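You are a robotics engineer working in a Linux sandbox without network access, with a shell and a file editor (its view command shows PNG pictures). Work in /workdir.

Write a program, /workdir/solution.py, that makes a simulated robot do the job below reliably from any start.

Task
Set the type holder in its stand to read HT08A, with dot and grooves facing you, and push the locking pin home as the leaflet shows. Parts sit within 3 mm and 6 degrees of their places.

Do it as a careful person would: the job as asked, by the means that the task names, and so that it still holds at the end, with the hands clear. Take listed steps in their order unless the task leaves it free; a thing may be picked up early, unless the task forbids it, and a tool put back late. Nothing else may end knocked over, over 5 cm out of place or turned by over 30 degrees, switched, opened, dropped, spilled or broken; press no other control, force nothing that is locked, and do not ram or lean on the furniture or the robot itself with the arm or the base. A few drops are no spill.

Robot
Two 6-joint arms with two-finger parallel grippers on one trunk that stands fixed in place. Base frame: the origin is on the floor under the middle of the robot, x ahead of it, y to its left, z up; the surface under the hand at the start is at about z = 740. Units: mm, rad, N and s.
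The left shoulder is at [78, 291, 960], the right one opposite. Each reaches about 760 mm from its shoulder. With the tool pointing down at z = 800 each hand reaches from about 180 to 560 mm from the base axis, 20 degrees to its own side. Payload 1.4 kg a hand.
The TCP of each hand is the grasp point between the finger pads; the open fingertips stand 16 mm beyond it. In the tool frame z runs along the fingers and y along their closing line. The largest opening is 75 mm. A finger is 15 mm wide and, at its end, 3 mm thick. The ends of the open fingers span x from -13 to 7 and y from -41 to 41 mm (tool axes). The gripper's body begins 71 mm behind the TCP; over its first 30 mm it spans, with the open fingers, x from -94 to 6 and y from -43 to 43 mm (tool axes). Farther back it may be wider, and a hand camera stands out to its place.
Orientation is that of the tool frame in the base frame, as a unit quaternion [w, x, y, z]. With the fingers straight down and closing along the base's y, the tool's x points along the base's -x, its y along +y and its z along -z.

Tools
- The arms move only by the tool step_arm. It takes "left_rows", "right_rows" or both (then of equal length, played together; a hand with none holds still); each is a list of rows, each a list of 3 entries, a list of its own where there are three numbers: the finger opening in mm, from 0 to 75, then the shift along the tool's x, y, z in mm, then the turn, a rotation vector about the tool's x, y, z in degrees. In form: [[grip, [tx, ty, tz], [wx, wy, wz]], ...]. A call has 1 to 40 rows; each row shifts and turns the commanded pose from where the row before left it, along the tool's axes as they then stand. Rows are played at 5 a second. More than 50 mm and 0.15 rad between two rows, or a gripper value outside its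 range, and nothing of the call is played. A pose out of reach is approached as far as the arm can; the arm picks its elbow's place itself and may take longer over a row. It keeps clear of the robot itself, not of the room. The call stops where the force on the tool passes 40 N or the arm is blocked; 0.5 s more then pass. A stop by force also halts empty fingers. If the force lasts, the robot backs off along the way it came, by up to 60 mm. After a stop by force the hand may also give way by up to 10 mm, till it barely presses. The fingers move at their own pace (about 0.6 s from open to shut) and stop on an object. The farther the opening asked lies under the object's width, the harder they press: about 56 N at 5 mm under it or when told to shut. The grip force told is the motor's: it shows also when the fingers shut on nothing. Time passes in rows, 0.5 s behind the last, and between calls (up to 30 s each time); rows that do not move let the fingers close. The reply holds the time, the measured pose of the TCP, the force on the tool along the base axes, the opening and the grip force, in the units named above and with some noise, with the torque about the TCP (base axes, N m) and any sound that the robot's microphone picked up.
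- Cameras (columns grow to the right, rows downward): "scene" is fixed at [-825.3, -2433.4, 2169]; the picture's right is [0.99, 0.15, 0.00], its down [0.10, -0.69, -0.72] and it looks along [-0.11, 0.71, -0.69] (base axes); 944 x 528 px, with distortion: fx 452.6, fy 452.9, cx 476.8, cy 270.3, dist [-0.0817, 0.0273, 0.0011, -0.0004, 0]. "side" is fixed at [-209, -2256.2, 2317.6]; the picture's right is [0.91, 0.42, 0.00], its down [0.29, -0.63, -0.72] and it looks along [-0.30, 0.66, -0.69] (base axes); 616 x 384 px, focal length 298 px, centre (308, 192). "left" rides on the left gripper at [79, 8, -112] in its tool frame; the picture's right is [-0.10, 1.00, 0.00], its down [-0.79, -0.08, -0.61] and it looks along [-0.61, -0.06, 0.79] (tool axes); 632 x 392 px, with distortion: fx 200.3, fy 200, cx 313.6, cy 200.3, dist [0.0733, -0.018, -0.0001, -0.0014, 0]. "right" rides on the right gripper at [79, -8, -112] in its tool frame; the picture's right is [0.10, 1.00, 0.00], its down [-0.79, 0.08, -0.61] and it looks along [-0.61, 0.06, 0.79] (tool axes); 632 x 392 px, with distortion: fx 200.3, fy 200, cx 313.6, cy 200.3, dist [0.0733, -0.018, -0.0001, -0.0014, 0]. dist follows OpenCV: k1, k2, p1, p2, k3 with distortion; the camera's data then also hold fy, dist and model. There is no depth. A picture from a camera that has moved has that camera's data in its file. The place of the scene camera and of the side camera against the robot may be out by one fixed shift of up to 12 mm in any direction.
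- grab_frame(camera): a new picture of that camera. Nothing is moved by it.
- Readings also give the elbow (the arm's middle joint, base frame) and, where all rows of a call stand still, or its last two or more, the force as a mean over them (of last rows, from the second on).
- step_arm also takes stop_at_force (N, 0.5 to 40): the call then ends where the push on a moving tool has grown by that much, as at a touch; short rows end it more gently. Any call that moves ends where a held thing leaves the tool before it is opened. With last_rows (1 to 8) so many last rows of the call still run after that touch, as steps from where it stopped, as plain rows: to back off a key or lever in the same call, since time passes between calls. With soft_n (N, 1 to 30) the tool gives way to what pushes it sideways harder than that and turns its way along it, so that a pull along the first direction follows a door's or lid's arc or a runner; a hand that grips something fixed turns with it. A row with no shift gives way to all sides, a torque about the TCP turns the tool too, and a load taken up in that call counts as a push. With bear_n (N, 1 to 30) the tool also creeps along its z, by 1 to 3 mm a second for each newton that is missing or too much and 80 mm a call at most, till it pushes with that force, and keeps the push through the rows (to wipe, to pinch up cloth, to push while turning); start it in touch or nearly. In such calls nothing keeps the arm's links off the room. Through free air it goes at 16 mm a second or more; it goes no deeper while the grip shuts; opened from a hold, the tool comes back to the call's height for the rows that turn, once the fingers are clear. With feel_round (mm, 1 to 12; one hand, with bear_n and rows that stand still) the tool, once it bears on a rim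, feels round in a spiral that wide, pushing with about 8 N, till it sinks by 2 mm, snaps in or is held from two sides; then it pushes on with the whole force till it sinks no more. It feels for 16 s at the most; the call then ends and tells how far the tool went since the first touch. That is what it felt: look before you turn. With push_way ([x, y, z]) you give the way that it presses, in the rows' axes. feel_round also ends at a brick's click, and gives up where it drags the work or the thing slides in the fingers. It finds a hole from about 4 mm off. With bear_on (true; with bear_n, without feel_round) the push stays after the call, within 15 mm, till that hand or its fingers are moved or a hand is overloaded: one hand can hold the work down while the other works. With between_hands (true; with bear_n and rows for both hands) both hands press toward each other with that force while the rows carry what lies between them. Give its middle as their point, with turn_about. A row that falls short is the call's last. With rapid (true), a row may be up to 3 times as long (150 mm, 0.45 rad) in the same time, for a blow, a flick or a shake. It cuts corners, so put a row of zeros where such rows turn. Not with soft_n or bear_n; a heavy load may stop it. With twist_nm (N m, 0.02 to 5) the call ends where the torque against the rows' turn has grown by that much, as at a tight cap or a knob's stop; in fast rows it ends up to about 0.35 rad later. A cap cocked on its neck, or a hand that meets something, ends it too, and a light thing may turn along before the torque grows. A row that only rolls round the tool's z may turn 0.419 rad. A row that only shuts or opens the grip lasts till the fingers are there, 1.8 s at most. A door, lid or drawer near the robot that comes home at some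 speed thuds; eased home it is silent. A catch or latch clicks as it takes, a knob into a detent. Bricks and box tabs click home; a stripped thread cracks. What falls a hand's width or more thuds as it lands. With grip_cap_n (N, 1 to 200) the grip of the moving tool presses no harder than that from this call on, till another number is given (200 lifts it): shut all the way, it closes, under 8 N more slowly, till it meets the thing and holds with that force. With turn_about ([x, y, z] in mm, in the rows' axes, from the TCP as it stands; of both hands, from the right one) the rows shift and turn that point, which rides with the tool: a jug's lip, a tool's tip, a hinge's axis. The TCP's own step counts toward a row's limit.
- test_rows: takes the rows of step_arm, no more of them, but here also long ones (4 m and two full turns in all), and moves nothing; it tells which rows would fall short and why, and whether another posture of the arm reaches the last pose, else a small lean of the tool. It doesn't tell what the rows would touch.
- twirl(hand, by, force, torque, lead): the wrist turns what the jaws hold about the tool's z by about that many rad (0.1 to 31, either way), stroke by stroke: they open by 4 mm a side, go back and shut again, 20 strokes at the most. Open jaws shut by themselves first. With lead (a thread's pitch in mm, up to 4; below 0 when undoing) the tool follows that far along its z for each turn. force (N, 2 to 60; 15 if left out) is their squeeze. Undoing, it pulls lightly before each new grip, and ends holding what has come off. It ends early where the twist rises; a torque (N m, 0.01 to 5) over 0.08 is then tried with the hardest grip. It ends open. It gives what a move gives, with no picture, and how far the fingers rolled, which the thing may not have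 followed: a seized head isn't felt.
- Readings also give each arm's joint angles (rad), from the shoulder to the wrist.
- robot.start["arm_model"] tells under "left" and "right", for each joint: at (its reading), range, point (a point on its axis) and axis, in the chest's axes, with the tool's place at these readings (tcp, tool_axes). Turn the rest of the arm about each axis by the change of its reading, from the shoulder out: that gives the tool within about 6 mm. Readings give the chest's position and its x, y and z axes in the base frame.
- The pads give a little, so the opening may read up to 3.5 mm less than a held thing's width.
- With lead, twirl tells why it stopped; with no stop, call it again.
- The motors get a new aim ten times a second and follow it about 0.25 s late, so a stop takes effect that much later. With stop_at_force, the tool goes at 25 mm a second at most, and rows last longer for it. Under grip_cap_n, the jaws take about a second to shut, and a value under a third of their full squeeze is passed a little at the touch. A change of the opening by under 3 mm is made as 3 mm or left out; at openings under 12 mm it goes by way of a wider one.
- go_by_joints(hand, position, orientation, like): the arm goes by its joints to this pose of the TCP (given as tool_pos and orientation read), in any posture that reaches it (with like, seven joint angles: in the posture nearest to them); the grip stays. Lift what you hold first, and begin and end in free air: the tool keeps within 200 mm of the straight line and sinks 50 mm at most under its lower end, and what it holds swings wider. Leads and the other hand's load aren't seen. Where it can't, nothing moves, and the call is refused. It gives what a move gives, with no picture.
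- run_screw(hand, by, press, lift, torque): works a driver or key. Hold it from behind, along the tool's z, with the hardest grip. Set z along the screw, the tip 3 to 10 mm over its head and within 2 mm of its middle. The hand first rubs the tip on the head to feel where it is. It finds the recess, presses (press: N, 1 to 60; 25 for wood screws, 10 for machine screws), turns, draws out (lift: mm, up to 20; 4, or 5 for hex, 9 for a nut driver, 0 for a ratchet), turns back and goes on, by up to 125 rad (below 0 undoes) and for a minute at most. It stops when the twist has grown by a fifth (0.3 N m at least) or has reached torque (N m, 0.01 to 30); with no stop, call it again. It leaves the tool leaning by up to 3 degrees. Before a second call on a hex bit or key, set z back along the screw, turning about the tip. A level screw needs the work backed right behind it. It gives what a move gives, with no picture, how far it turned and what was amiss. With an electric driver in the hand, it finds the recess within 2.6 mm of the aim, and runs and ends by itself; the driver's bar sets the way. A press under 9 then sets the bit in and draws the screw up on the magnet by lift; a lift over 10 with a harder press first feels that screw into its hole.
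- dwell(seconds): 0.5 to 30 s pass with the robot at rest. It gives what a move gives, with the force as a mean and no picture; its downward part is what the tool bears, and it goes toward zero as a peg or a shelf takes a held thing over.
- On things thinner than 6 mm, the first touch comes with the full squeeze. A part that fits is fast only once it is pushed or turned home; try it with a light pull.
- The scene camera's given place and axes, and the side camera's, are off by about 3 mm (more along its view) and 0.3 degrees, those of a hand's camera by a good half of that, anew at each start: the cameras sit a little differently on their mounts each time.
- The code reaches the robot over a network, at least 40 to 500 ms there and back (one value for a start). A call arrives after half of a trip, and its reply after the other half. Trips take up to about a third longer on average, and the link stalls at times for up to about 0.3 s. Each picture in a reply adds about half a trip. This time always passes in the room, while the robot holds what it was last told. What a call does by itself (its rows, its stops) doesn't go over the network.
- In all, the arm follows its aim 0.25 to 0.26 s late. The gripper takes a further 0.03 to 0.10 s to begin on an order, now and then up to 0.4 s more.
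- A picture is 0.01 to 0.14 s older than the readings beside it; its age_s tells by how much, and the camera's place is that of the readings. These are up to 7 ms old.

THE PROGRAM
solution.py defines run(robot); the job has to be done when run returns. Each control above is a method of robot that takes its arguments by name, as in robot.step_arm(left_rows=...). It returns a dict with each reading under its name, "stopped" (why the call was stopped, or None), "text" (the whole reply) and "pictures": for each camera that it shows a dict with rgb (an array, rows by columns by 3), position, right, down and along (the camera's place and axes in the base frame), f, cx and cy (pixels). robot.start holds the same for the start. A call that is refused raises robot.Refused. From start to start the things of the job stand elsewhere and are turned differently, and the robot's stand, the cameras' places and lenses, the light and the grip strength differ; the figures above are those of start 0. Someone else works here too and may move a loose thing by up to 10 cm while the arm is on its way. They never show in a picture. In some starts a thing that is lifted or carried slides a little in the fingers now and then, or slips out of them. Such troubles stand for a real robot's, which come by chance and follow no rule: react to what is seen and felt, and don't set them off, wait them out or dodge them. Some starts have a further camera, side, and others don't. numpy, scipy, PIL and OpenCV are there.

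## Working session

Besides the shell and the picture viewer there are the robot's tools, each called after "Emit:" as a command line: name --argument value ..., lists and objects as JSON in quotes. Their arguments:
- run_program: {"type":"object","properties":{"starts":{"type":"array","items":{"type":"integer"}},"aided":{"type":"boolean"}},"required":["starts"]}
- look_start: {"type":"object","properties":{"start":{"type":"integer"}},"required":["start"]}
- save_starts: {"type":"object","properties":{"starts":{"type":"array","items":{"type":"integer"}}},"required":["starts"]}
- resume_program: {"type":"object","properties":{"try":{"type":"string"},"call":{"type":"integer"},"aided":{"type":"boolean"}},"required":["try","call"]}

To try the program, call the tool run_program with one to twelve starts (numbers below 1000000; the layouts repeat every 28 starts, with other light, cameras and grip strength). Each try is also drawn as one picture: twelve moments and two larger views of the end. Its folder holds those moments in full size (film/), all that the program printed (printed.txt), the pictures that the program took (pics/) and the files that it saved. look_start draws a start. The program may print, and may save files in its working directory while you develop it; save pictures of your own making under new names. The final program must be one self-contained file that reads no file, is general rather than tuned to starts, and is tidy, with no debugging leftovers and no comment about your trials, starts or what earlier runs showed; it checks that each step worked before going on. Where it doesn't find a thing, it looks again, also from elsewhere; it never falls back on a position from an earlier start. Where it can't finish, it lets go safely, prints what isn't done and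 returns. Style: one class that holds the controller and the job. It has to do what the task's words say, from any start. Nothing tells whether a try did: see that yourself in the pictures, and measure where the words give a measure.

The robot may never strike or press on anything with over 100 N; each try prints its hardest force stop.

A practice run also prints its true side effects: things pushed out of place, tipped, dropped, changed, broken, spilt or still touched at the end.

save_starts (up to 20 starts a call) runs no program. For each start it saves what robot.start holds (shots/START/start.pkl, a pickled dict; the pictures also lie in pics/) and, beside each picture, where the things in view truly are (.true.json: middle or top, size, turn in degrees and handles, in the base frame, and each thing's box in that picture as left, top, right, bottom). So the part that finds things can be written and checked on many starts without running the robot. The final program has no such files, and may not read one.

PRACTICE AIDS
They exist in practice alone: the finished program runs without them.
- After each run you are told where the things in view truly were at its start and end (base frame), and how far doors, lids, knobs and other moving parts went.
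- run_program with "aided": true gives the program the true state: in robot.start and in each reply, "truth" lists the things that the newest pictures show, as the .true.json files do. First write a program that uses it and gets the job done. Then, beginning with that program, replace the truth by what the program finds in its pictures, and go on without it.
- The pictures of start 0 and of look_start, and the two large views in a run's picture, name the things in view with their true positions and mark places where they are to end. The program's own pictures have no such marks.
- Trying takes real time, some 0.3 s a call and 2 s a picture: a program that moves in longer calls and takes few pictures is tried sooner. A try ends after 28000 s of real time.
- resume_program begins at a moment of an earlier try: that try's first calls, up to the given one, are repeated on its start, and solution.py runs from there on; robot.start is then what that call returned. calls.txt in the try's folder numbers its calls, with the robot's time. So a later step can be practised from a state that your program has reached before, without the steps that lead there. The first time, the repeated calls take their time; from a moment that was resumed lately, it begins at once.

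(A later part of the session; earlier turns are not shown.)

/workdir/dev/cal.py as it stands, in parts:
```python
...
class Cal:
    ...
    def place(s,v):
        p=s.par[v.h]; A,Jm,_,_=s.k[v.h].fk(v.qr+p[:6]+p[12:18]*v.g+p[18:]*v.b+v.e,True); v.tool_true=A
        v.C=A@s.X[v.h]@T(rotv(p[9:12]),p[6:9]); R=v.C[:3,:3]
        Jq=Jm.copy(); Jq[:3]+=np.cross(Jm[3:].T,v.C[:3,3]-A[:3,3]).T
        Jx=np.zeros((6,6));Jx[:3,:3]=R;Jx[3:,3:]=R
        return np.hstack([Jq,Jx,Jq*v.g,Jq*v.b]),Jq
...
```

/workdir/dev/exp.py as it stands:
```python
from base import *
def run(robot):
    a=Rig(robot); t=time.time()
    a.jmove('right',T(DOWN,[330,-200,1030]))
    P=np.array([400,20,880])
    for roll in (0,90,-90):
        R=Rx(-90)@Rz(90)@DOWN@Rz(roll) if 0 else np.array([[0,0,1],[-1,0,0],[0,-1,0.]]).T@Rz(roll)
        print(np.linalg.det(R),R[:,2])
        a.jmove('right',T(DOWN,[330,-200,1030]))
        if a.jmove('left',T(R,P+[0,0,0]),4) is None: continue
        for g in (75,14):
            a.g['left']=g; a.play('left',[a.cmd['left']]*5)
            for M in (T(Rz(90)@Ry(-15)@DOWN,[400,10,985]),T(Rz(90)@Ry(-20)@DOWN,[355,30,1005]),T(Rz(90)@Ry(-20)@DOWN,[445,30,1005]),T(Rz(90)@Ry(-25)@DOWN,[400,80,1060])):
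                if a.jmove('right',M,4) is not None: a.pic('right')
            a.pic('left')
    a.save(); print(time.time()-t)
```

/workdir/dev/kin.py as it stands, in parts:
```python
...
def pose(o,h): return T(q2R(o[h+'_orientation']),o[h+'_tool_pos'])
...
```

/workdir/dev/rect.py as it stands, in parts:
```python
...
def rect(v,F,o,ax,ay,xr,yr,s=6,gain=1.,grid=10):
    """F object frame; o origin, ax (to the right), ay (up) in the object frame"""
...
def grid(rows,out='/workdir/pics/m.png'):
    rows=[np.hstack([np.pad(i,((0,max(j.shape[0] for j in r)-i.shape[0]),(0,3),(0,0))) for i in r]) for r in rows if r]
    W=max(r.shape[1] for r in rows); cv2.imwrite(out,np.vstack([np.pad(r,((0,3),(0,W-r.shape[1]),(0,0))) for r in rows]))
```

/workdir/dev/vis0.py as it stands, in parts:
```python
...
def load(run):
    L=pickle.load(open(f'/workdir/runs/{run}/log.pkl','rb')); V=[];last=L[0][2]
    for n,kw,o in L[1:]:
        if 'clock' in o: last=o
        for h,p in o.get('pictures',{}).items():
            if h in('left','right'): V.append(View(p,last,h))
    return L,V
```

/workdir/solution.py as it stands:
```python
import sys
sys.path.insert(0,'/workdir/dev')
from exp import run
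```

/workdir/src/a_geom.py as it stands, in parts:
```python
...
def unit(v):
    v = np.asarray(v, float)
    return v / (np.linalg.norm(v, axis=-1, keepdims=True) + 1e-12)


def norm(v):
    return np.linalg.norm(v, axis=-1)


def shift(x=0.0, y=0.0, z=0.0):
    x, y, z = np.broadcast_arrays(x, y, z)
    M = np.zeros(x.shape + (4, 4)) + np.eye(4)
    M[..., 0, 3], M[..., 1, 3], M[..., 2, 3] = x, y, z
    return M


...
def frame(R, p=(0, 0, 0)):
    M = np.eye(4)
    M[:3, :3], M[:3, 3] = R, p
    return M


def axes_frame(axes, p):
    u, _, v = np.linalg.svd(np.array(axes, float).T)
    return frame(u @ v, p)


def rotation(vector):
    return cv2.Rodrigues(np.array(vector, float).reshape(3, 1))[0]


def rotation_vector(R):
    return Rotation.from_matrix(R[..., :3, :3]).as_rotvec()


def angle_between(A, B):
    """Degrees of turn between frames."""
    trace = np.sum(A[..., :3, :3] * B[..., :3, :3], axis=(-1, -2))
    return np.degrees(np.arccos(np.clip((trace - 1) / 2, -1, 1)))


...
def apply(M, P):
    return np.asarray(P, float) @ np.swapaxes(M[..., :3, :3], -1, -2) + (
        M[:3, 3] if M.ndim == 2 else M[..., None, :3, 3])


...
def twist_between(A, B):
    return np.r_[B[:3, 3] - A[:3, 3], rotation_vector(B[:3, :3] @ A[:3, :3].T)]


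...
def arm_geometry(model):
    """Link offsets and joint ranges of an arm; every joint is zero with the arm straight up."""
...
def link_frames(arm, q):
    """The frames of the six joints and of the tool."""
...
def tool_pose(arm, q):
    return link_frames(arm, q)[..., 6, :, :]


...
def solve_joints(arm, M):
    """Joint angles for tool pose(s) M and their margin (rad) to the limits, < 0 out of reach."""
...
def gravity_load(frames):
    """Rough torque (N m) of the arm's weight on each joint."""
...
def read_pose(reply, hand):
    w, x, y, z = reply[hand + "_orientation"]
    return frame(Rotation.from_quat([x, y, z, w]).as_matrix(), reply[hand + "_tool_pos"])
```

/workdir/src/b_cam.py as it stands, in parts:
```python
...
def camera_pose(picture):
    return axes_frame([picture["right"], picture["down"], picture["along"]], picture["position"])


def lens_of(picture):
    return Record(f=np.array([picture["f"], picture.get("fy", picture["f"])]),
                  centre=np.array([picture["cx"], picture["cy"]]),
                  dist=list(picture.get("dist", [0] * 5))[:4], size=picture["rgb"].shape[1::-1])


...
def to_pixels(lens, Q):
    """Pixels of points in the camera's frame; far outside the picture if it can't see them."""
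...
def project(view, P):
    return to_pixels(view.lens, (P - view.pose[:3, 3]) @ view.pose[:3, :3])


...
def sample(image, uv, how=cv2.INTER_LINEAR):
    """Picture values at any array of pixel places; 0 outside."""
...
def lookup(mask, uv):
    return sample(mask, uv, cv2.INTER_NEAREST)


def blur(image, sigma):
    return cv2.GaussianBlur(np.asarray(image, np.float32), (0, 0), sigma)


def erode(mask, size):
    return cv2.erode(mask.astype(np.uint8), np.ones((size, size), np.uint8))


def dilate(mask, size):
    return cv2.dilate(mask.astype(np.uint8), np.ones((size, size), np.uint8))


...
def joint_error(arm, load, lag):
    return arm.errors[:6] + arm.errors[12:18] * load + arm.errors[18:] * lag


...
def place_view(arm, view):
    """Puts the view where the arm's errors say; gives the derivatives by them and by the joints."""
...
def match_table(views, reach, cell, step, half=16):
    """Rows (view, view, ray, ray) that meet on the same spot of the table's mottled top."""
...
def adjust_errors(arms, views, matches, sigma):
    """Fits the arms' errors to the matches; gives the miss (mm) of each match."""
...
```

```bash
cd /workdir; cat > dev/tmp1.py <<'EOF'
import sys;sys.path.insert(0,'/workdir/dev')
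from rect import *
L,V=load('011_start11'); c=Cal(L[0][2],V); c.par=pickle.load(open('/workdir/dev/par11.pkl','rb'))
for v in V: c.place(v)
F=V[2].tool_true
print(F)
rows=[[rect(V[i],F,[0,y,0],[1,0,0],[0,0,1],(-120,130),(-170,30),s=3.6,gain=2.5) for i,y in pr] for pr in (((0,40),(1,40)),((3,9),(4,9)))]
grid(rows)
EOF
python3 dev/tmp1.py
```

```text
[[ -1.    -0.04   0.02 401.7 ]
 [ -0.02   0.01  -1.    18.76]
 [  0.04  -1.    -0.01 875.62]
 [  0.     0.     0.     1.  ]]
```

View /workdir/pics/m.png

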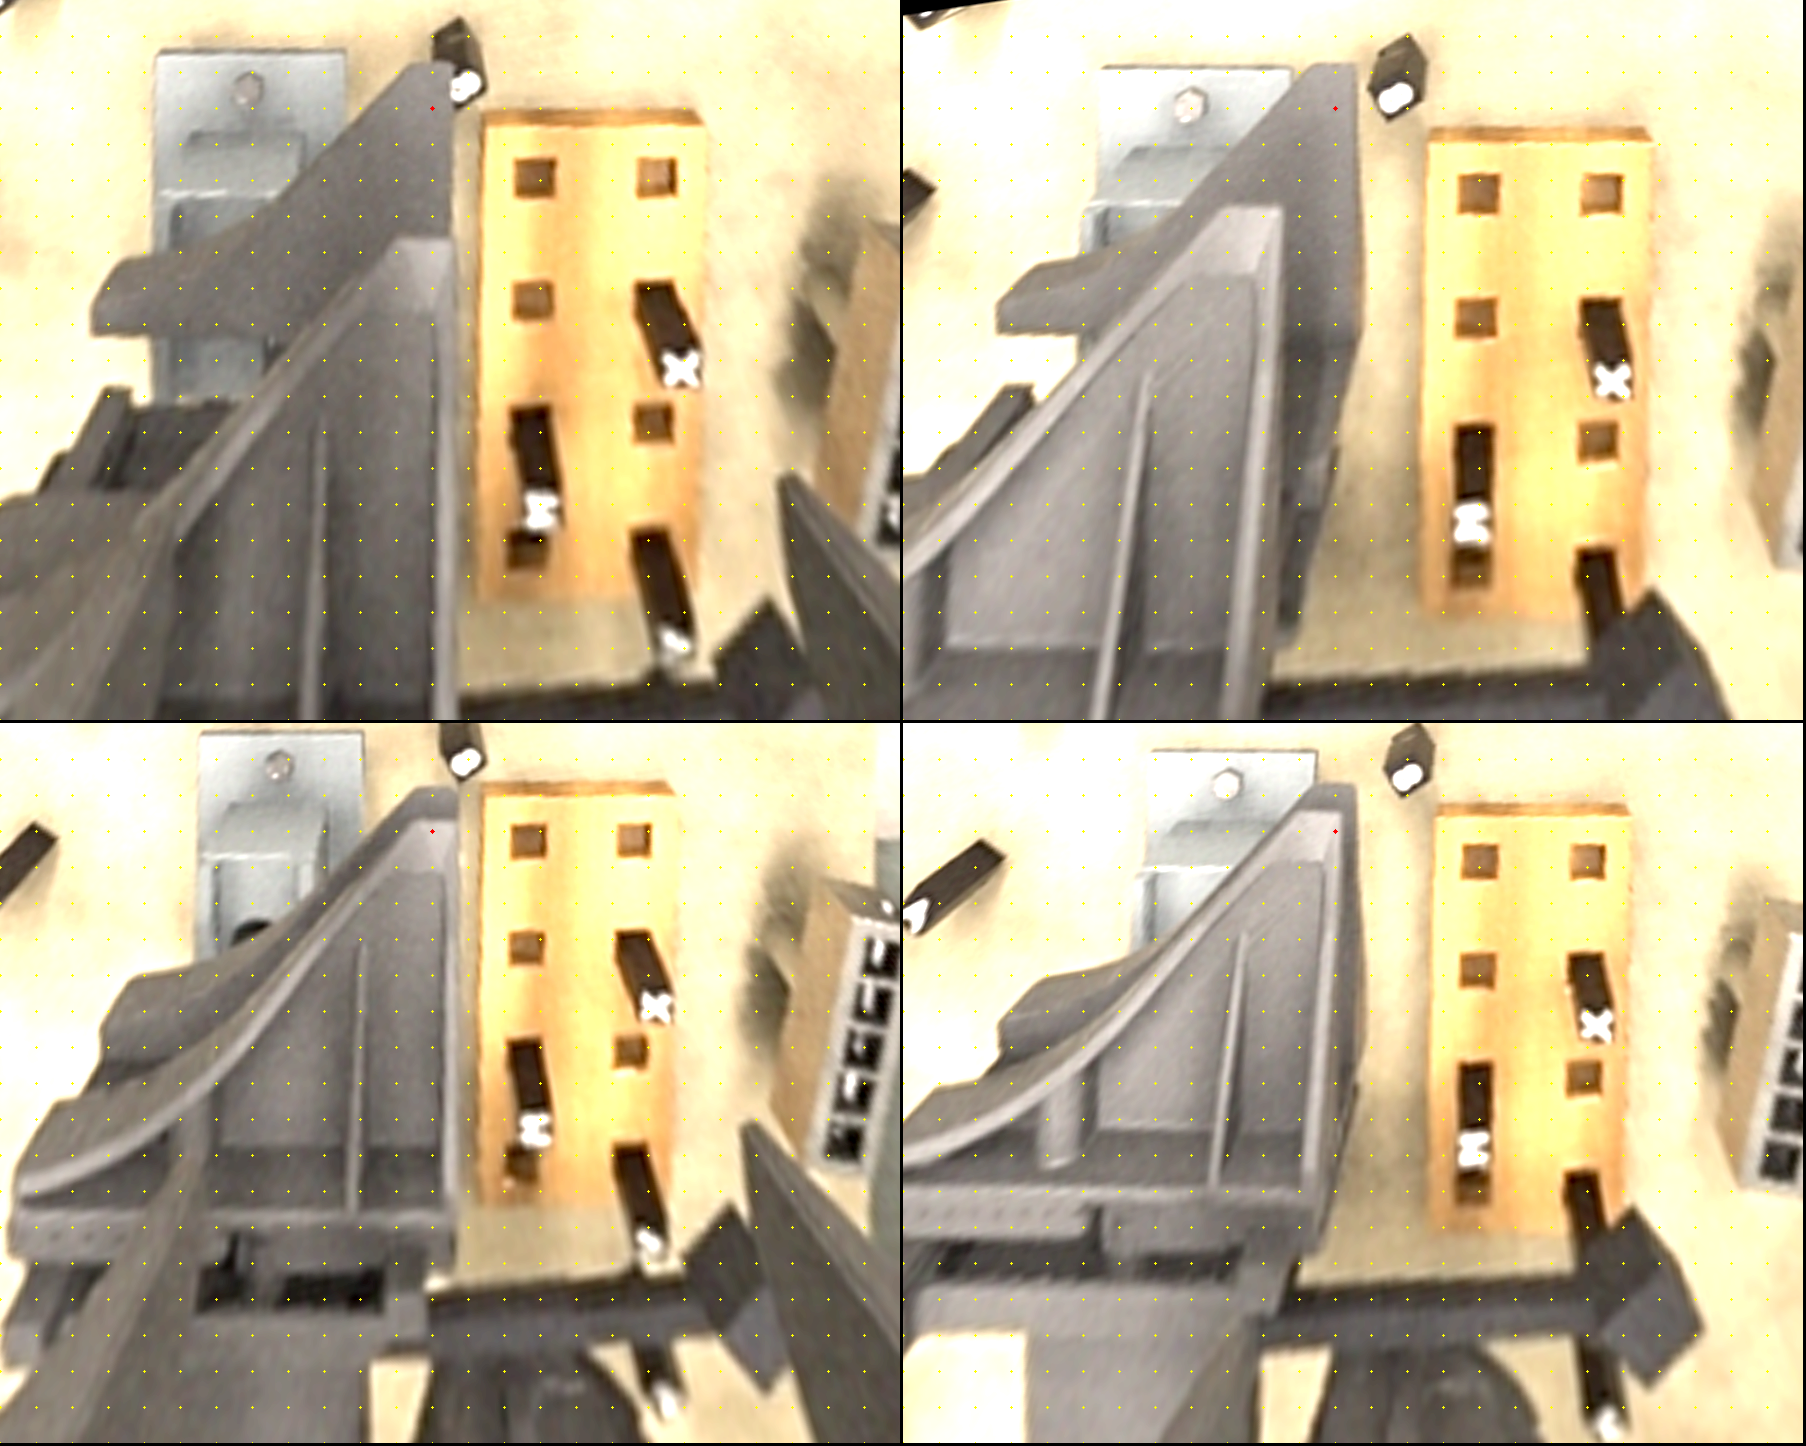

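```bash
cd /workdir; cat > dev/tmp1.py <<'EOF'
import sys;sys.path.insert(0,'/workdir/dev')
from rect import *
L,V=load('011_start11'); c=Cal(L[0][2],V); c.par=pickle.load(open('/workdir/dev/par11.pkl','rb'))
for v in V: c.place(v)
print([v.width for v in V])
rows=[[rect(V[i],V[i].tool_true,[6.5,0,0],[0,1,0],[0,0,1],(-85,85),(-110,30),s=5,gain=3) for i in pr] for pr in ((2,5),(0,))]
grid(rows)
EOF
python3 dev/tmp1.py
```

```text
[74.9, 74.9, 74.9, 74.9, 74.9, 14.3]
```

View /workdir/pics/m.png

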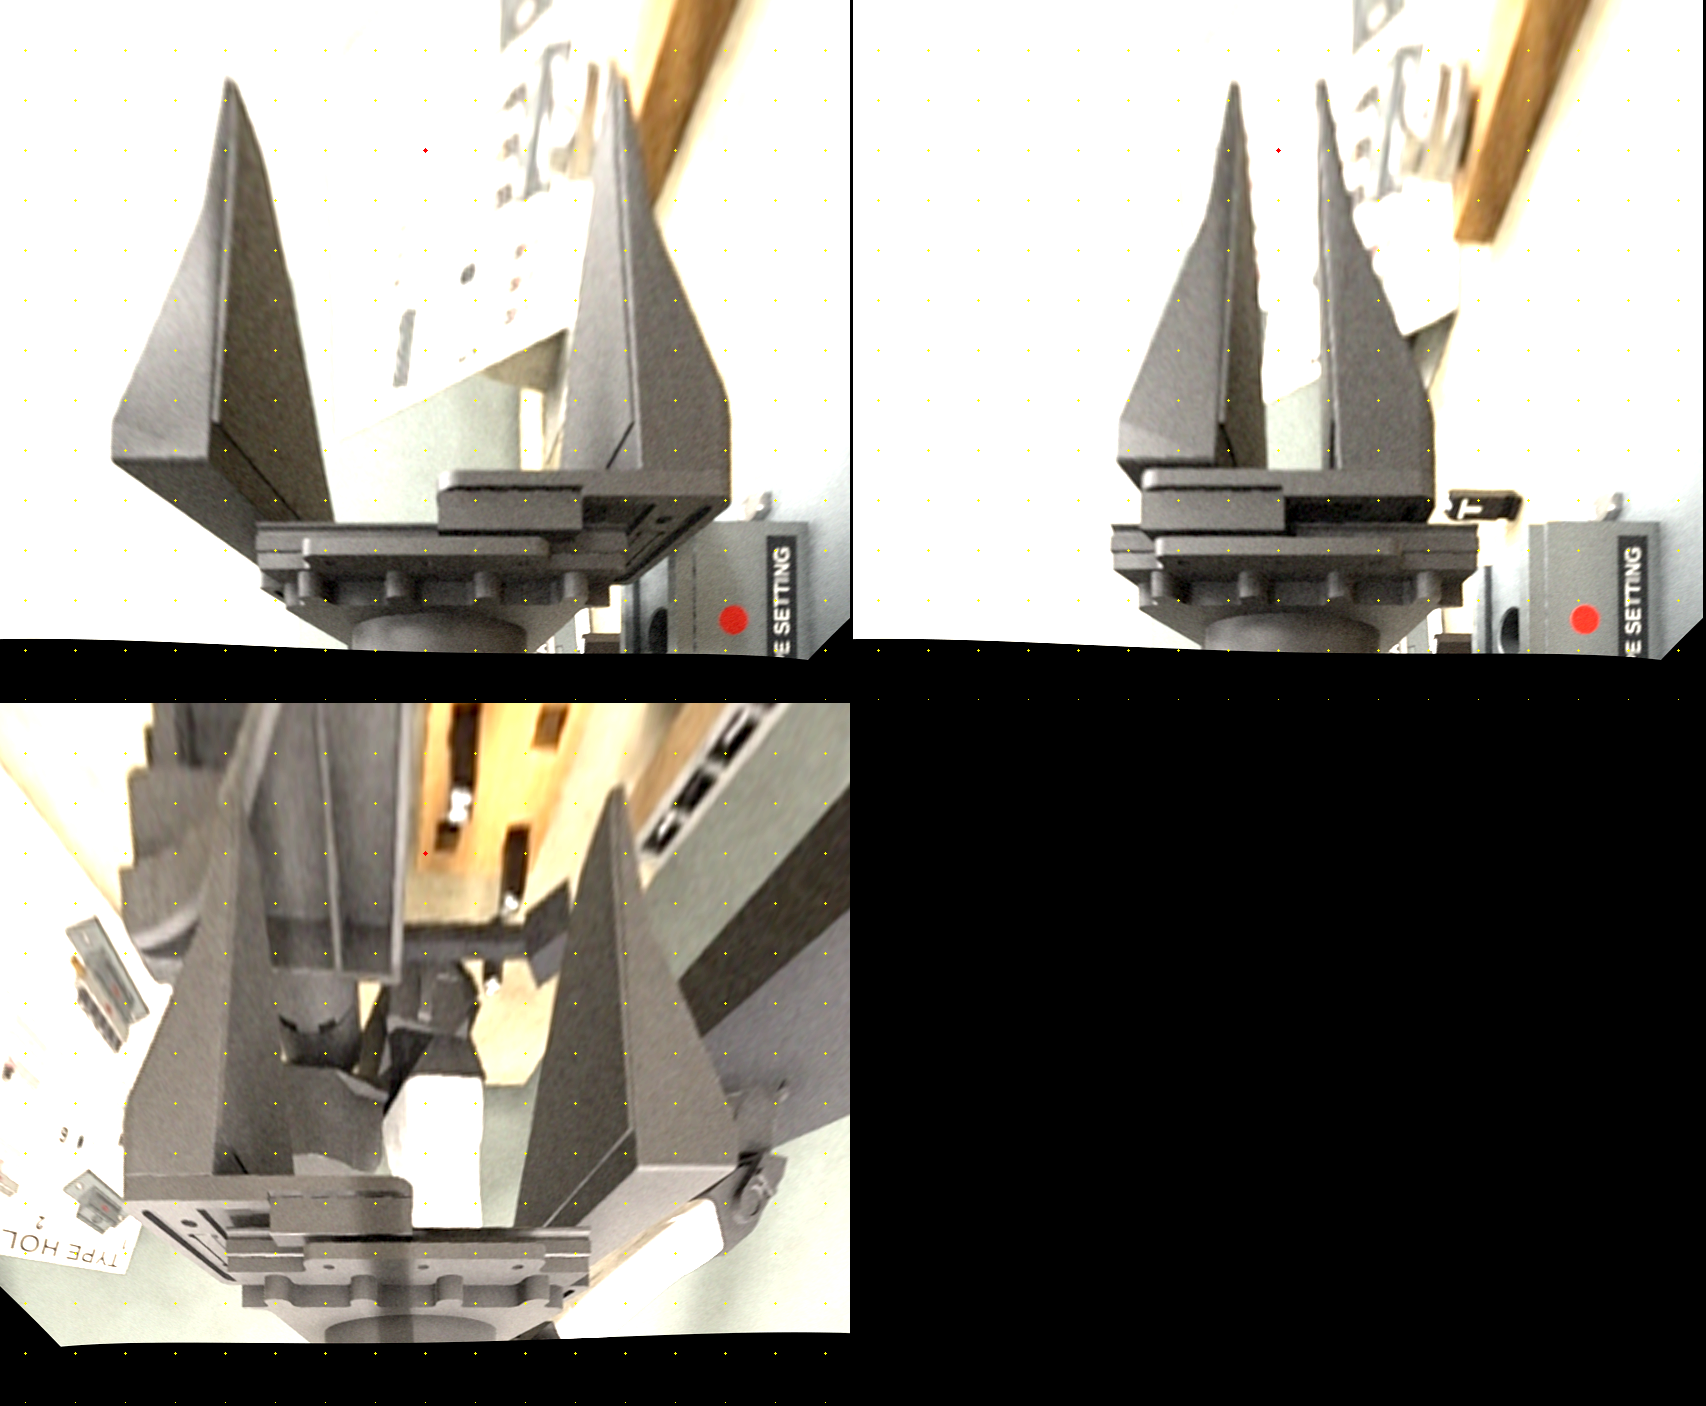

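```bash
cd /workdir/src && cat > c_hand.py <<'EOF'


# ---------------------------------------------------------------- the hand's own shape

# A finger from tip to root: z, far edge in x, thickness (tool frame, mm).
FINGER = np.array([(15, -7, 3), (0, -20, 5.5), (-13, -33, 8), (-32, -56, 16), (-42, -87, 20),
                   (-53, -96, 25), (-70, -96, 25)])
FINGER_BACK = 7.0
HAND_BOXES = [((-95, -44, -101), (7, 44, -68)), ((-80, -36, -145), (-8, 36, -101)),
              ((-8, -24, -135), (70, 24, -112)), ((64, -30, -146), (101, 30, -101)),
              ((-82, -40, -205), (-6, 40, -145))]


def spaced(a, b, gap):
    return np.linspace(a, b, max(2, int(np.ceil(np.max(np.abs(np.subtract(b, a))) / gap)) + 1))


def box_skin(low, high, gap):
    P = np.stack(np.meshgrid(*[spaced(a, b, gap) for a, b in zip(low, high)]), axis=-1).reshape(-1, 3)
    return P[np.any((P == low) | (P == high), axis=1)]


def hand_pieces(opening, gap=10.0):
    """Points on the convex pieces of a hand."""
    pieces = []
    for side in (-1, 1):
        for a, b in zip(FINGER, FINGER[1:]):
            fine = gap * (0.6 if b[0] > -20 else 1.2)
            pieces.append(np.array([(x, side * (opening / 2 + y), z)
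                                    for z, edge, thick in spaced(a, b, 1.5 * fine)
                                    for x in spaced(edge, FINGER_BACK, fine) for y in (0, thick)]))
    return pieces + [box_skin(low, high, 1.6 * gap) for low, high in HAND_BOXES]


def fill_hull(mask, uv):
    uv = uv[uv[:, 0] > -900]
    if len(uv) > 2:
        cv2.fillConvexPoly(mask, cv2.convexHull(np.round(uv).astype(np.int32)), 1)


def own_hand_mask(lens, mount, opening):
    mask = np.zeros(lens.size[::-1], np.uint8)
    for piece in hand_pieces(opening, 7.0)[:-3]:
        fill_hull(mask, to_pixels(lens, apply(inv(mount), piece)))
    return dilate(mask, 5)


def arm_beads(frames):
    """Centres and radii of balls that cover an arm from the shoulder to the wrist."""
    p = frames[..., :3, 3]
    t = np.linspace(0, 1, 6)[:, None]
    beads = [p[..., i, None, :] * (1 - t) + p[..., i + 1, None, :] * t for i in (1, 2)]
    return np.concatenate(beads + [p[..., 4:5, :]], axis=-2), np.r_[[50.0] * 6, 62, 60, 55, 50, 45, 42, 45]


def other_arm_mask(view, frames, opening):
    mask = np.zeros(view.lens.size[::-1], np.uint8)
    for piece in hand_pieces(opening):
        fill_hull(mask, project(view, apply(frames[6], piece)))
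    ball = unit(box_skin((-1, -1, -1), (1, 1, 1), 0.5))
    for centre, radius in zip(*arm_beads(frames)):
        fill_hull(mask, project(view, centre + radius * ball))
    return dilate(mask, 5)


# ---------------------------------------------------------------- colours

def add_colours(view):
    logs = np.log(blur(view.rgb, 0.8) + 3)
    view.shade = logs.mean(axis=2)
    logs = blur(logs, 0.8)
    view.hue = logs[..., :2] - logs[..., 1:]


def table_pixels(view):
    x, y = np.meshgrid(np.arange(200, 620, 5), np.arange(-200, 380, 5))
    uv = project(view, np.stack([x, y, 0 * x + TABLE], axis=-1).reshape(-1, 3))
    return uv[lookup(view.clear, uv) > 0]


def table_hue(views):
    """The commonest hue over the work area."""
    hues = np.vstack([sample(view.hue, table_pixels(view)) for view in views])
    hue = np.median(hues, axis=0)
    for _ in range(6):
        hue = hues[np.all(np.abs(hues - hue) < [0.04, 0.06], axis=1)].mean(axis=0)
    return hue


def mark_table(view, hue):
    view.tint = view.hue - hue.astype(np.float32)
    like = np.all(np.abs(view.tint) < [0.06, 0.085], axis=2) & (view.shade > np.log(40)) & (view.clear > 0)
    view.table = erode(dilate(erode(like, 5), 5), 5)
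EOF
cat > m_ctrl.py <<'EOF'


class Trouble(Exception):
    """A step that did not work."""


class TypeSetter:
    """Drives both arms and does the job."""

    def __init__(self, robot):
        self.robot = robot
        self.reply = robot.start
        self.views = []
        self.arms = {hand: arm_geometry(robot.start["arm_model"][hand]) for hand in HANDS}
        for hand, arm in self.arms.items():
            picture = robot.start["pictures"][hand]
            tool = robot.start["arm_model"][hand]
            arm.aim = axes_frame(tool["tool_axes"], np.array(tool["tcp"]) + SHOULDER_Z * EZ)
            arm.mount = inv(arm.aim) @ camera_pose(picture)
            arm.lens = lens_of(picture)
            arm.errors, arm.lag = np.zeros(24), np.zeros(6)
            arm.q = solve_joints(arm, arm.aim)[0]
            arm.grip, arm.hue, arm.masks = 75.0, None, {}

    # ------------------------------------------------------------ readings

    def note(self, reply):
        self.reply = reply
        for hand, arm in self.arms.items():
            q = solve_joints(arm, read_pose(reply, hand))[0]
            moved = np.abs(q - arm.q) > 0.003
            arm.lag = np.where(moved, np.sign(q - arm.q), arm.lag)
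            arm.q = q
        return reply

    def frames(self, hand):
        """Where the links and the tool truly are."""
        arm = self.arms[hand]
        return link_frames(arm, arm.q + joint_error(arm, gravity_load(link_frames(arm, arm.q)), arm.lag))

    def tool(self, hand):
        return self.frames(hand)[6]

    def motor_angles(self, hand, pose):
        """The joint readings at which the tool truly has this pose."""
        arm = self.arms[hand]
        q = solve_joints(arm, pose)[0]
        return q - joint_error(arm, gravity_load(link_frames(arm, q)), arm.lag)

    def opening(self, hand):
        return self.reply[hand + "_width"]

    def look(self, hand):
        arm, other = self.arms[hand], HANDS[hand == "left"]
        picture = self.robot.grab_frame(camera=hand)["pictures"][hand]
        q = solve_joints(arm, camera_pose(picture) @ inv(arm.mount))[0]
        view = Record(hand=hand, rgb=picture["rgb"], lens=arm.lens, q=q, lag=arm.lag, scatter=np.zeros(6),
                      load=gravity_load(link_frames(arm, q)), opening=self.opening(hand))
        place_view(arm, view)
        width = round(view.opening)
        if width not in arm.masks:
            arm.masks[width] = own_hand_mask(arm.lens, arm.mount, width)
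        view.clear = 1 - (arm.masks[width] | other_arm_mask(view, self.frames(other), self.opening(other)))
        add_colours(view)
        if arm.hue is not None:
            mark_table(view, arm.hue)
        self.views.append(view)
        return view

    def calibrate(self, views):
        for hand, arm in self.arms.items():
            own = [view for view in views if view.hand == hand]
            arm.hue = table_hue(own)
            for view in own:
                mark_table(view, arm.hue)
        for reach, cell, sigma, step in ((16, 3, 5, 16), (8, 1.5, 1.5, 28), (4, 1.2, 0.7, 24)):
            miss = adjust_errors(self.arms, views, match_table(views, reach, cell, step), sigma)
        return miss

    # ------------------------------------------------------------ motion

    def play(self, hand, aims, **options):
        """Sends the arm's aim through these poses, one row each."""
        arm = self.arms[hand]
        for first in range(0, len(aims), 40):
            rows = []
            for aim in aims[first:first + 40]:
                step = inv(arm.aim) @ aim
                move, turn = step[:3, 3].round(1), np.degrees(rotation_vector(step)).round(1)
                rows.append([float(arm.grip), move.tolist(), turn.tolist()])
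                arm.aim = arm.aim @ frame(rotation(np.radians(turn)), move)
            reply = self.note(self.robot.step_arm(**{hand + "_rows": rows}, **options))
            if reply["stopped"]:
                break
        return reply

    def aim_angles(self, hand):
        return solve_joints(self.arms[hand], self.arms[hand].aim)[0]

    def joint_line(self, hand, a, b, stride=40.0):
        arm = self.arms[hand]
        poses = tool_pose(arm, np.linspace(a, b, 21))
        pace = max(norm(np.diff(poses[:, :3, 3], axis=0)).max() / stride,
                   angle_between(poses[1:], poses[:-1]).max() / (stride * 0.19))
        return list(tool_pose(arm, np.linspace(a, b, int(20 * pace) + 2)[1:]))
EOF
cat > /workdir/dev/build.py <<'EOF'
import glob,sys
src=''.join(open(f).read() for f in sorted(glob.glob('/workdir/src/[a-z]_*.py')))
open('/workdir/dev/sol.py','w').write(src)
if 'final' in sys.argv: open('/workdir/solution.py','w').write(src)
EOF
cat > /workdir/dev/dbg.py <<'EOF'
import sys,pickle,time,os
sys.path.insert(0,'/workdir/dev')
from sol import *
np.set_printoptions(precision=2,suppress=True,linewidth=190)
DOWN=ry(180)
class Logged:
    def __init__(s,r): s.r=r; s.start=r.start; s.log=[('start',{},r.start)]; s.Refused=r.Refused
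    def __getattr__(s,n):
        def f(**kw):
            o=getattr(s.r,n)(**kw); s.log.append((n,kw,o)); return o
        return f
    def save(s): pickle.dump(s.log,open('log.pkl','wb'))
class Fake:
    class Refused(Exception): pass
    def __init__(s,L): s.start=L[0][2]
    def grab_frame(s,camera): return s.next
def load(run):
    import glob
    d=glob.glob(f'/workdir/runs/{int(run):03d}_*')[0] if str(run).isdigit() else run
    L=pickle.load(open(d+'/log.pkl','rb')); r=Fake(L); j=TypeSetter(r); j.dir=d; j.L=L
    return j
def views(j,upto=None):
    for i,(n,kw,o) in enumerate(j.L[1:],1):
        if 'clock' in o: j.note(o)
        if n=='grab_frame':
            j.robot.next=o; v=TypeSetter.look(j,kw['camera']); v.call=i; v.truth=o.get('truth')
            if upto and len(j.views)>=upto: break
    return j.views
def showcal(j):
    for h,a in j.arms.items():
        p=a.errors; print(h,'off',np.degrees(p[:6]),'mount',p[6:9],np.degrees(p[9:12]),'sag',np.degrees(p[12:18]),'back',np.degrees(p[18:]))
def grid(ims,cols=3,out='/workdir/pics/m.png'):
    ims=[np.dstack([i]*3) if i.ndim==2 else i for i in ims]
    rows=[ims[i:i+cols] for i in range(0,len(ims),cols)]
    rows=[np.hstack([np.pad(i,((0,max(j.shape[0] for j in r)-i.shape[0]),(0,3),(0,0))) for i in r]) for r in rows if r]
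    W=max(r.shape[1] for r in rows); cv2.imwrite(out,np.vstack([np.pad(r,((0,3),(0,W-r.shape[1]),(0,0))) for r in rows])[...,::-1].astype(np.uint8))
def euler(M): return Rotation.from_matrix(M[:3,:3]).as_euler('xyz',True)
EOF
cd /workdir; python3 dev/build.py; cat > dev/tmp1.py <<'EOF'
from dbg import *
j=load(10); t=time.time(); V=views(j); print(len(V),time.time()-t)
m=j.calibrate(V); print(len(m),np.percentile(m,[50,80,95]),time.time()-t); showcal(j)
pickle.dump({h:(a.errors,a.hue) for h,a in j.arms.items()},open('/workdir/dev/err11.pkl','wb'))
j2=load(11)
for h in HANDS: j2.arms[h].errors=j.arms[h].errors; j2.arms[h].hue=j.arms[h].hue
W=views(j2)
ims=[]
for v in W:
    im=v.rgb.copy(); im[(v.clear>0)&(erode(v.clear,3)==0)]=(0,255,0); ims.append(im)
grid(ims)
EOF
python3 dev/tmp1.py
```

```text
48 0.8928353786468506
13118 [0.66 1.31 2.41] 15.375988245010376
left off [ 0.06  0.15  0.13  0.87 -0.6  -1.06] mount [ 0.98  0.61 -0.46] [-0.13  0.21  0.07] sag [ 0.    0.01  0.    0.44 -0.27  1.81] back [-0.09  0.    0.02 -0.03 -0.09 -0.06]
right off [ 0.46  0.1   0.36  0.61  0.9  -1.84] mount [-0.03  0.23  1.89] [-0.11 -0.06 -0.07] sag [ 0.    0.    0.01  0.13  0.41 -0.16] back [ 0.01 -0.15 -0.1  -0.03  0.02 -0.02]
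```

View /workdir/pics/m.png

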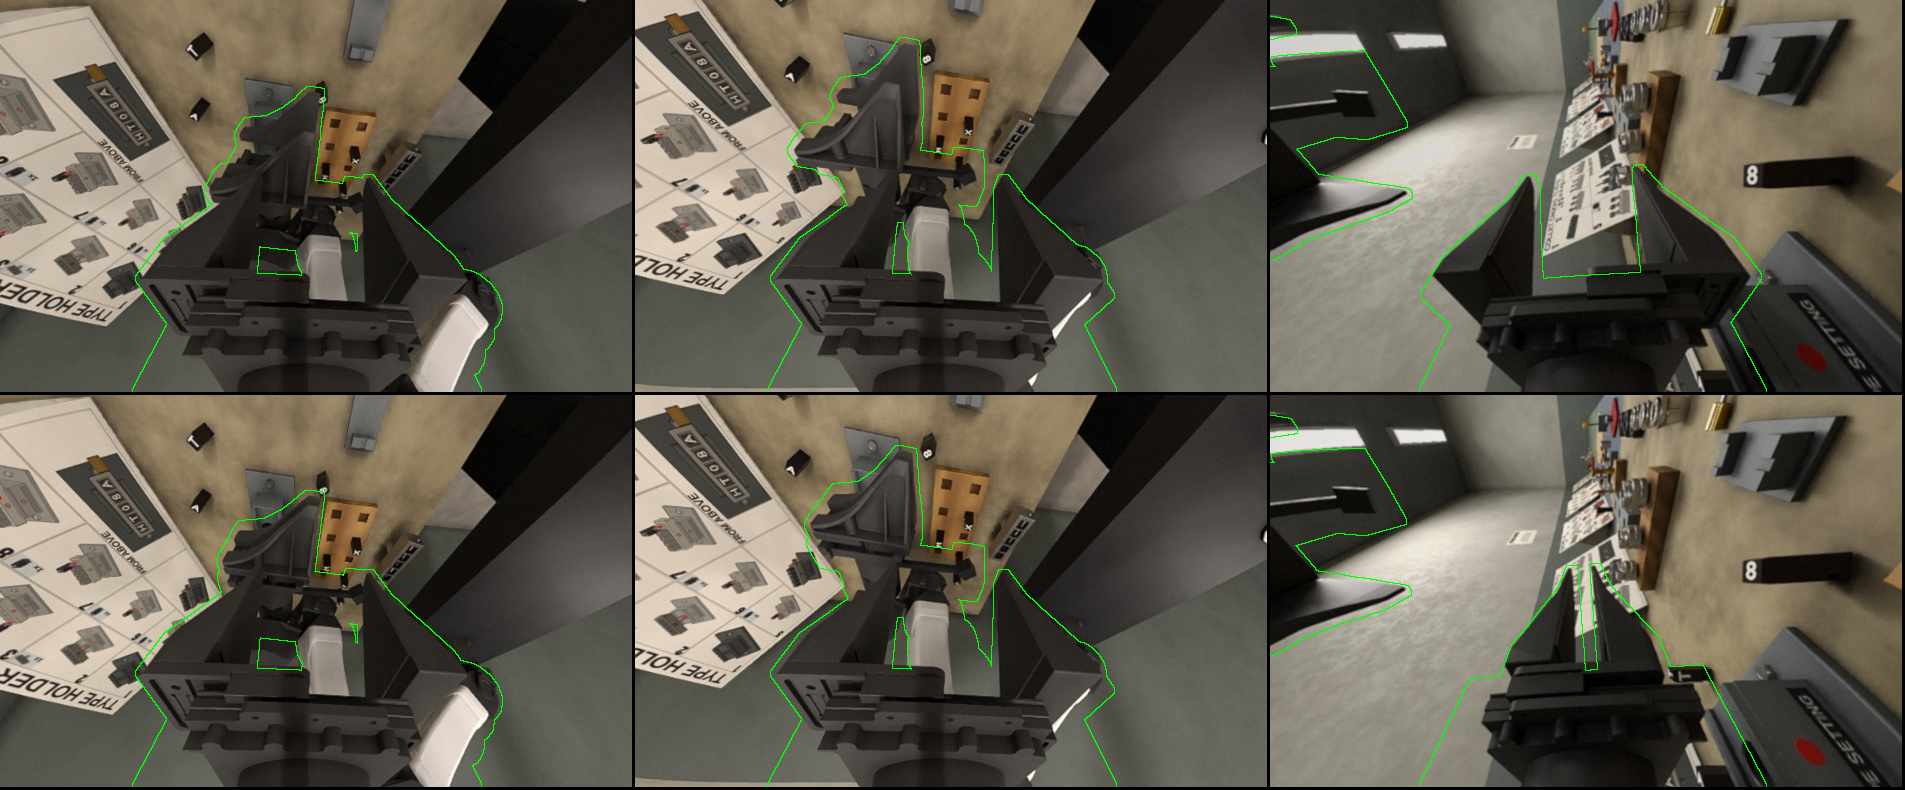

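```bash
mkdir -p /workdir/dev/ck; cd /workdir; cat > dev/xb.py <<'EOF'
from dbg import *
import glob
class X(TypeSetter):
    verbose=True
    def ck(s,name):
        r=s.robot; V=s.views; s.robot=None; s.views=[]
        n=s.n0+len(r.log)-1
        s.nck=n; pickle.dump(s,open(f'/workdir/dev/ck/{s.reply["clock"]:.1f}.pkl','wb')); s.robot=r; s.views=V; print('CK',name,'call',n,'clock',s.reply['clock'])
    def reach(s,h,M):
        m=solve_joints(s.arms[h],M)[1]
        if m<0.02: raise Trouble(f'unreachable {M[:3,3]} {m}')
    def jmove(s,h,M,hold=3):
        s.reach(h,M); a=s.joint_line(h,s.aim_angles(h),s.motor_angles(h,M)); return s.play(h,a+[a[-1]]*hold)
    def err(s,h,M):
        e=twist_between(M,s.tool(h)); return np.r_[e[:3],np.degrees(e[3:])]
    def settle(s,h,M,tol=.7,n=6):
        arm=s.arms[h]
        for i in range(n):
            e=s.err(h,M)
            if s.verbose: print('  settle',e,'cmd-q',np.degrees(s.aim_angles(h)-arm.q))
            if norm(e[:3])<tol and norm(e[3:])<.5: break
            q=s.aim_angles(h)+s.motor_angles(h,M)-arm.q
            s.play(h,s.joint_line(h,s.aim_angles(h),q,5)+[tool_pose(arm,q)]*2)
    def line(s,h,d,stride=10,hold=2,**kw):
        A=s.arms[h].aim; n=int(np.ceil(norm(np.array(d,float))/stride))
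        return s.play(h,[shift(*(np.array(d)*min(i,n)/n))@A for i in range(1,n+1+hold)],**kw)
    def grip(s,h,g,n=1,**kw):
        s.arms[h].grip=g; return s.play(h,[s.arms[h].aim]*n,**kw)
    def truth(s,h,name=None):
        v=s.look(h); T={t['name']:t for t in s.robot.log[-1][2]['truth']}
        if name:
            t=T.get(name)
            if t: print('  truth',name,t['centre'],t['yaw'],t['tilt'])
            return t
        return T
    def say(s,h,tag=''):
        o=s.reply; print(tag,'| stop',o['stopped'],'| tcp',s.tool(h)[:3,3],'F',o[h+'_ft_force'],'w',o[h+'_width'],o[h+'_grasp_force'],'t',o['clock'])
def begin(robot,err='/workdir/dev/err11.pkl'):
    r=Logged(robot)
    if robot.start.get('clock',0)>0:
        j=pickle.load(open(f'/workdir/dev/ck/{robot.start["clock"]:.1f}.pkl','rb')); j.robot=r; j.n0=j.nck; j.resumed=True
    else:
        j=X(r); j.n0=0; j.resumed=False
        if err:
            for h,(e,hue) in pickle.load(open(err,'rb')).items(): j.arms[h].errors=e; j.arms[h].hue=hue
    return j
EOF
cat > dev/exp.py <<'EOF'
from xb import *
def run(robot):
    j=begin(robot); h='left'; t0=time.time()
    try:
        j.jmove('right',shift(300,-250,950)@DOWN)
        H=shift(241.5,130.9,806.4)@rz(-101)
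        G=shift(0,0,-3)@DOWN
        j.arms[h].grip=55
        j.jmove(h,shift(0,0,40)@H@G); j.settle(h,shift(0,0,40)@H@G); j.truth(h,'type holder')
        j.line(h,[0,0,-40]); j.settle(h,H@G); j.truth(h,'type holder')
        o=j.grip(h,15); print(o['text']); j.truth(h,'type holder')
        j.line(h,[0,0,80]); j.say(h,'lifted'); j.truth(h,'type holder')
        S=shift(465.7,99.6,815)@rz(-90)
        j.jmove(h,shift(0,0,50)@S@G); j.settle(h,shift(0,0,50)@S@G); j.truth(h,'type holder'); j.ck('above')
        o=j.line(h,[0,0,-30],3,0,stop_at_force=8); print(o['text']); j.truth(h,'type holder')
        print('cmd-q',np.degrees(j.aim_angles(h)-j.arms[h].q))
        o=j.play(h,[j.arms[h].aim]*5,bear_n=8,feel_round=5); print(o['text']); j.truth(h,'type holder')
        o=j.play(h,[j.arms[h].aim]*15,bear_n=10); print(o['text']); j.truth(h,'type holder')
        j.say(h)
    finally: j.robot.save(); print(time.time()-t0)
EOF
```

```text
(no output)
```

Emit:
run_program --starts '[11]' --aided true

```text
start 11: the program ran to its end; ended at 57 s after 33 calls; force stops 0; side effects: type holder is still touched; picture: runs/012_start11/film.png
truly, at the start (base frame, mm): type holder middle [246.0, 131.0, 773.0], turned -101.0 degrees; figure eight type middle [392.0, 35.0, 761.0], turned 123.0 degrees; letter a type middle [576.0, 87.0, 761.0], turned 143.0 degrees; letter h type middle [309.0, 288.0, 761.0], turned 126.0 degrees; figure zero type middle [441.0, 230.0, 761.0], turned -141.0 degrees; letter t type middle [549.0, 4.0, 761.0], turned -138.0 degrees; locking pin middle [281.0, -115.0, 745.0], turned -4.0 degrees; pin rest middle [350.0, -45.0, 752.0], turned -90.0 degrees; letter v type middle [317.0, 219.0, 767.0], turned -90.0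 degrees; letter x type middle [317.0, 127.0, 767.0], turned -90.0 degrees; letter m type middle [363.0, 173.0, 767.0], turned -90.0 degrees; medium collet middle [315.0, -215.0, 760.0], turned -90.0 degrees; type block middle [340.0, 150.0, 748.0], turned -90.0 degrees; chuck body middle [405.0, -218.0, 779.0], turned -90.0 degrees; small collet middle [315.0, -280.0, 760.0], turned -90.0 degrees; chuck body middle [475.0, -218.0, 779.0], turned -90.0 degrees
truly, at the end (base frame, mm): type holder middle [470.0, 99.0, 803.0], turned -90.0 degrees; figure eight type middle [392.0, 35.0, 761.0], turned 123.0 degrees; letter a type middle [576.0, 87.0, 761.0], turned 143.0 degrees; figure zero type middle [441.0, 230.0, 761.0], turned -141.0 degrees; letter t type middle [549.0, 4.0, 761.0], turned -138.0 degrees; locking pin middle [281.0, -115.0, 745.0], turned -4.0 degrees; letter m type middle [363.0, 173.0, 767.0], turned -90.0 degrees; type block middle [340.0, 150.0, 748.0], turned -90.0 degrees; letter x type middle [317.0, 127.0, 767.0], turned -90.0 degrees; holder block middle [500.0, 250.0, 759.0], turned -90.0 degrees; small collet middle [315.0, -280.0, 760.0], turned -90.0 degrees; medium collet middle [315.0, -215.0, 760.0], turned -90.0 degrees; chuck body middle [405.0, -218.0, 779.0], turned -90.0 degrees; pin rest middle [350.0, -45.0, 752.0], turned -90.0 degrees; letter v type middle [317.0, 219.0, 767.0], turned -90.0 degrees; large collet middle [315.0, -345.0, 760.0], turned -90.0 degrees
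0, 1223.2]
left joints allow a turn about the tool's z of: [0.873, -3.142]
chest position: [-0.1, -0.0, 959.9]
chest axes: [[1.0, 0.0, 0.0], [0.0, 1.0, 0.0], [0.0, 0.0, 1.0]]
stopped in row 5 (left hand): the force on the tool changed by as much as was asked; the commanded pose now lies on the row's line, as far along as the tool got
  truth type holder [467.0, 101.0, 823.0] -90.0 1
cmd-q [ 0.04  0.93  3.14 -4.33 -1.1   0.23]
clock: 53.6
left_tool_pos: [469.3, 90.3, 834.7]
left_orientation: [-0.016, 0.715, 0.699, 0.019]
left_ft_force: [-1.2, 1.4, 0.7]
left_mean force: [-0.7, 0.18, 4.5]
left_torque: [-0.27, 0.02, 0.05]
left_width: 26.9
left_grasp_force: 60.0
left_joint angles: [0.572, 0.965, 0.0, 0.997, 1.203, 1.616, -1.023]
left_elbow: [259.1, 171.8, 1110.1]
right_tool_pos: [303.4, -248.3, 952.2]
right_orientation: [0.007, 0.024, 1.0, 0.006]
right_ft_force: [0.4, 0.4, -0.4]
right_mean force: [-0.05, 0.09, -0.02]
right_torque: [0.02, 0.0, -0.03]
right_width: 74.9
right_grasp_force: 0.1
right_joint angles: [0.166, 0.066, 0.0, 1.868, 1.194, 1.562, 0.213]
right_elbow: [97.0, -294.0, 1223.2]
left joints allow a turn about the tool's z of: [1.047, -3.142]
the left tool went since the first touch: [3.5, -4.3, -20.0]
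chest position: [-0.1, -0.0, 959.9]
chest axes: [[1.0, 0.0, 0.0], [0.0, 1.0, 0.0], [0.0, 0.0, 1.0]]
stopped in row 5 (left hand): it sank and bears again, or is held from two sides; the commanded pose is now the measured one
  truth type holder [470.0, 98.0, 803.0] -90.0 4
clock: 57.3
left_tool_pos: [469.4, 90.7, 833.1]
left_orientation: [-0.016, 0.715, 0.699, 0.021]
left_ft_force: [3.6, -1.0, 7.9]
left_mean force: [2.28, -1.07, 6.61]
left_torque: [-0.33, 0.05, -0.01]
left_width: 26.9
left_grasp_force: 59.6
left_joint angles: [0.571, 0.963, 0.0, 1.005, 1.196, 1.618, -1.023]
left_elbow: [258.9, 172.0, 1111.0]
right_tool_pos: [303.4, -248.3, 952.2]
right_orientation: [0.007, 0.024, 1.0, 0.006]
right_ft_force: [-0.4, -0.5, 0.0]
right_mean force: [-0.04, 0.21, 0.08]
right_torque: [0.01, -0.03, -0.03]
right_width: 74.9
right_grasp_force: 0.0
right_joint angles: [0.166, 0.066, 0.0, 1.868, 1.194, 1.562, 0.213]
right_elbow: [97.0, -294.0, 1223.2]
left joints allow a turn about the tool's z of: [0.873, -3.142]
chest position: [-0.2, -0.0, 959.9]
chest axes: [[1.0, 0.0, 0.0001], [0.0, 1.0, 0.0], [-0.0001, 0.0, 1.0]]
  truth type holder [470.0, 99.0, 803.0] -90.0 4
 | stop None | tcp [465.9   95.68 831.59] F [3.6, -1.0, 7.9] w 26.9 59.6 t 57.3
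34.92731595039368
```

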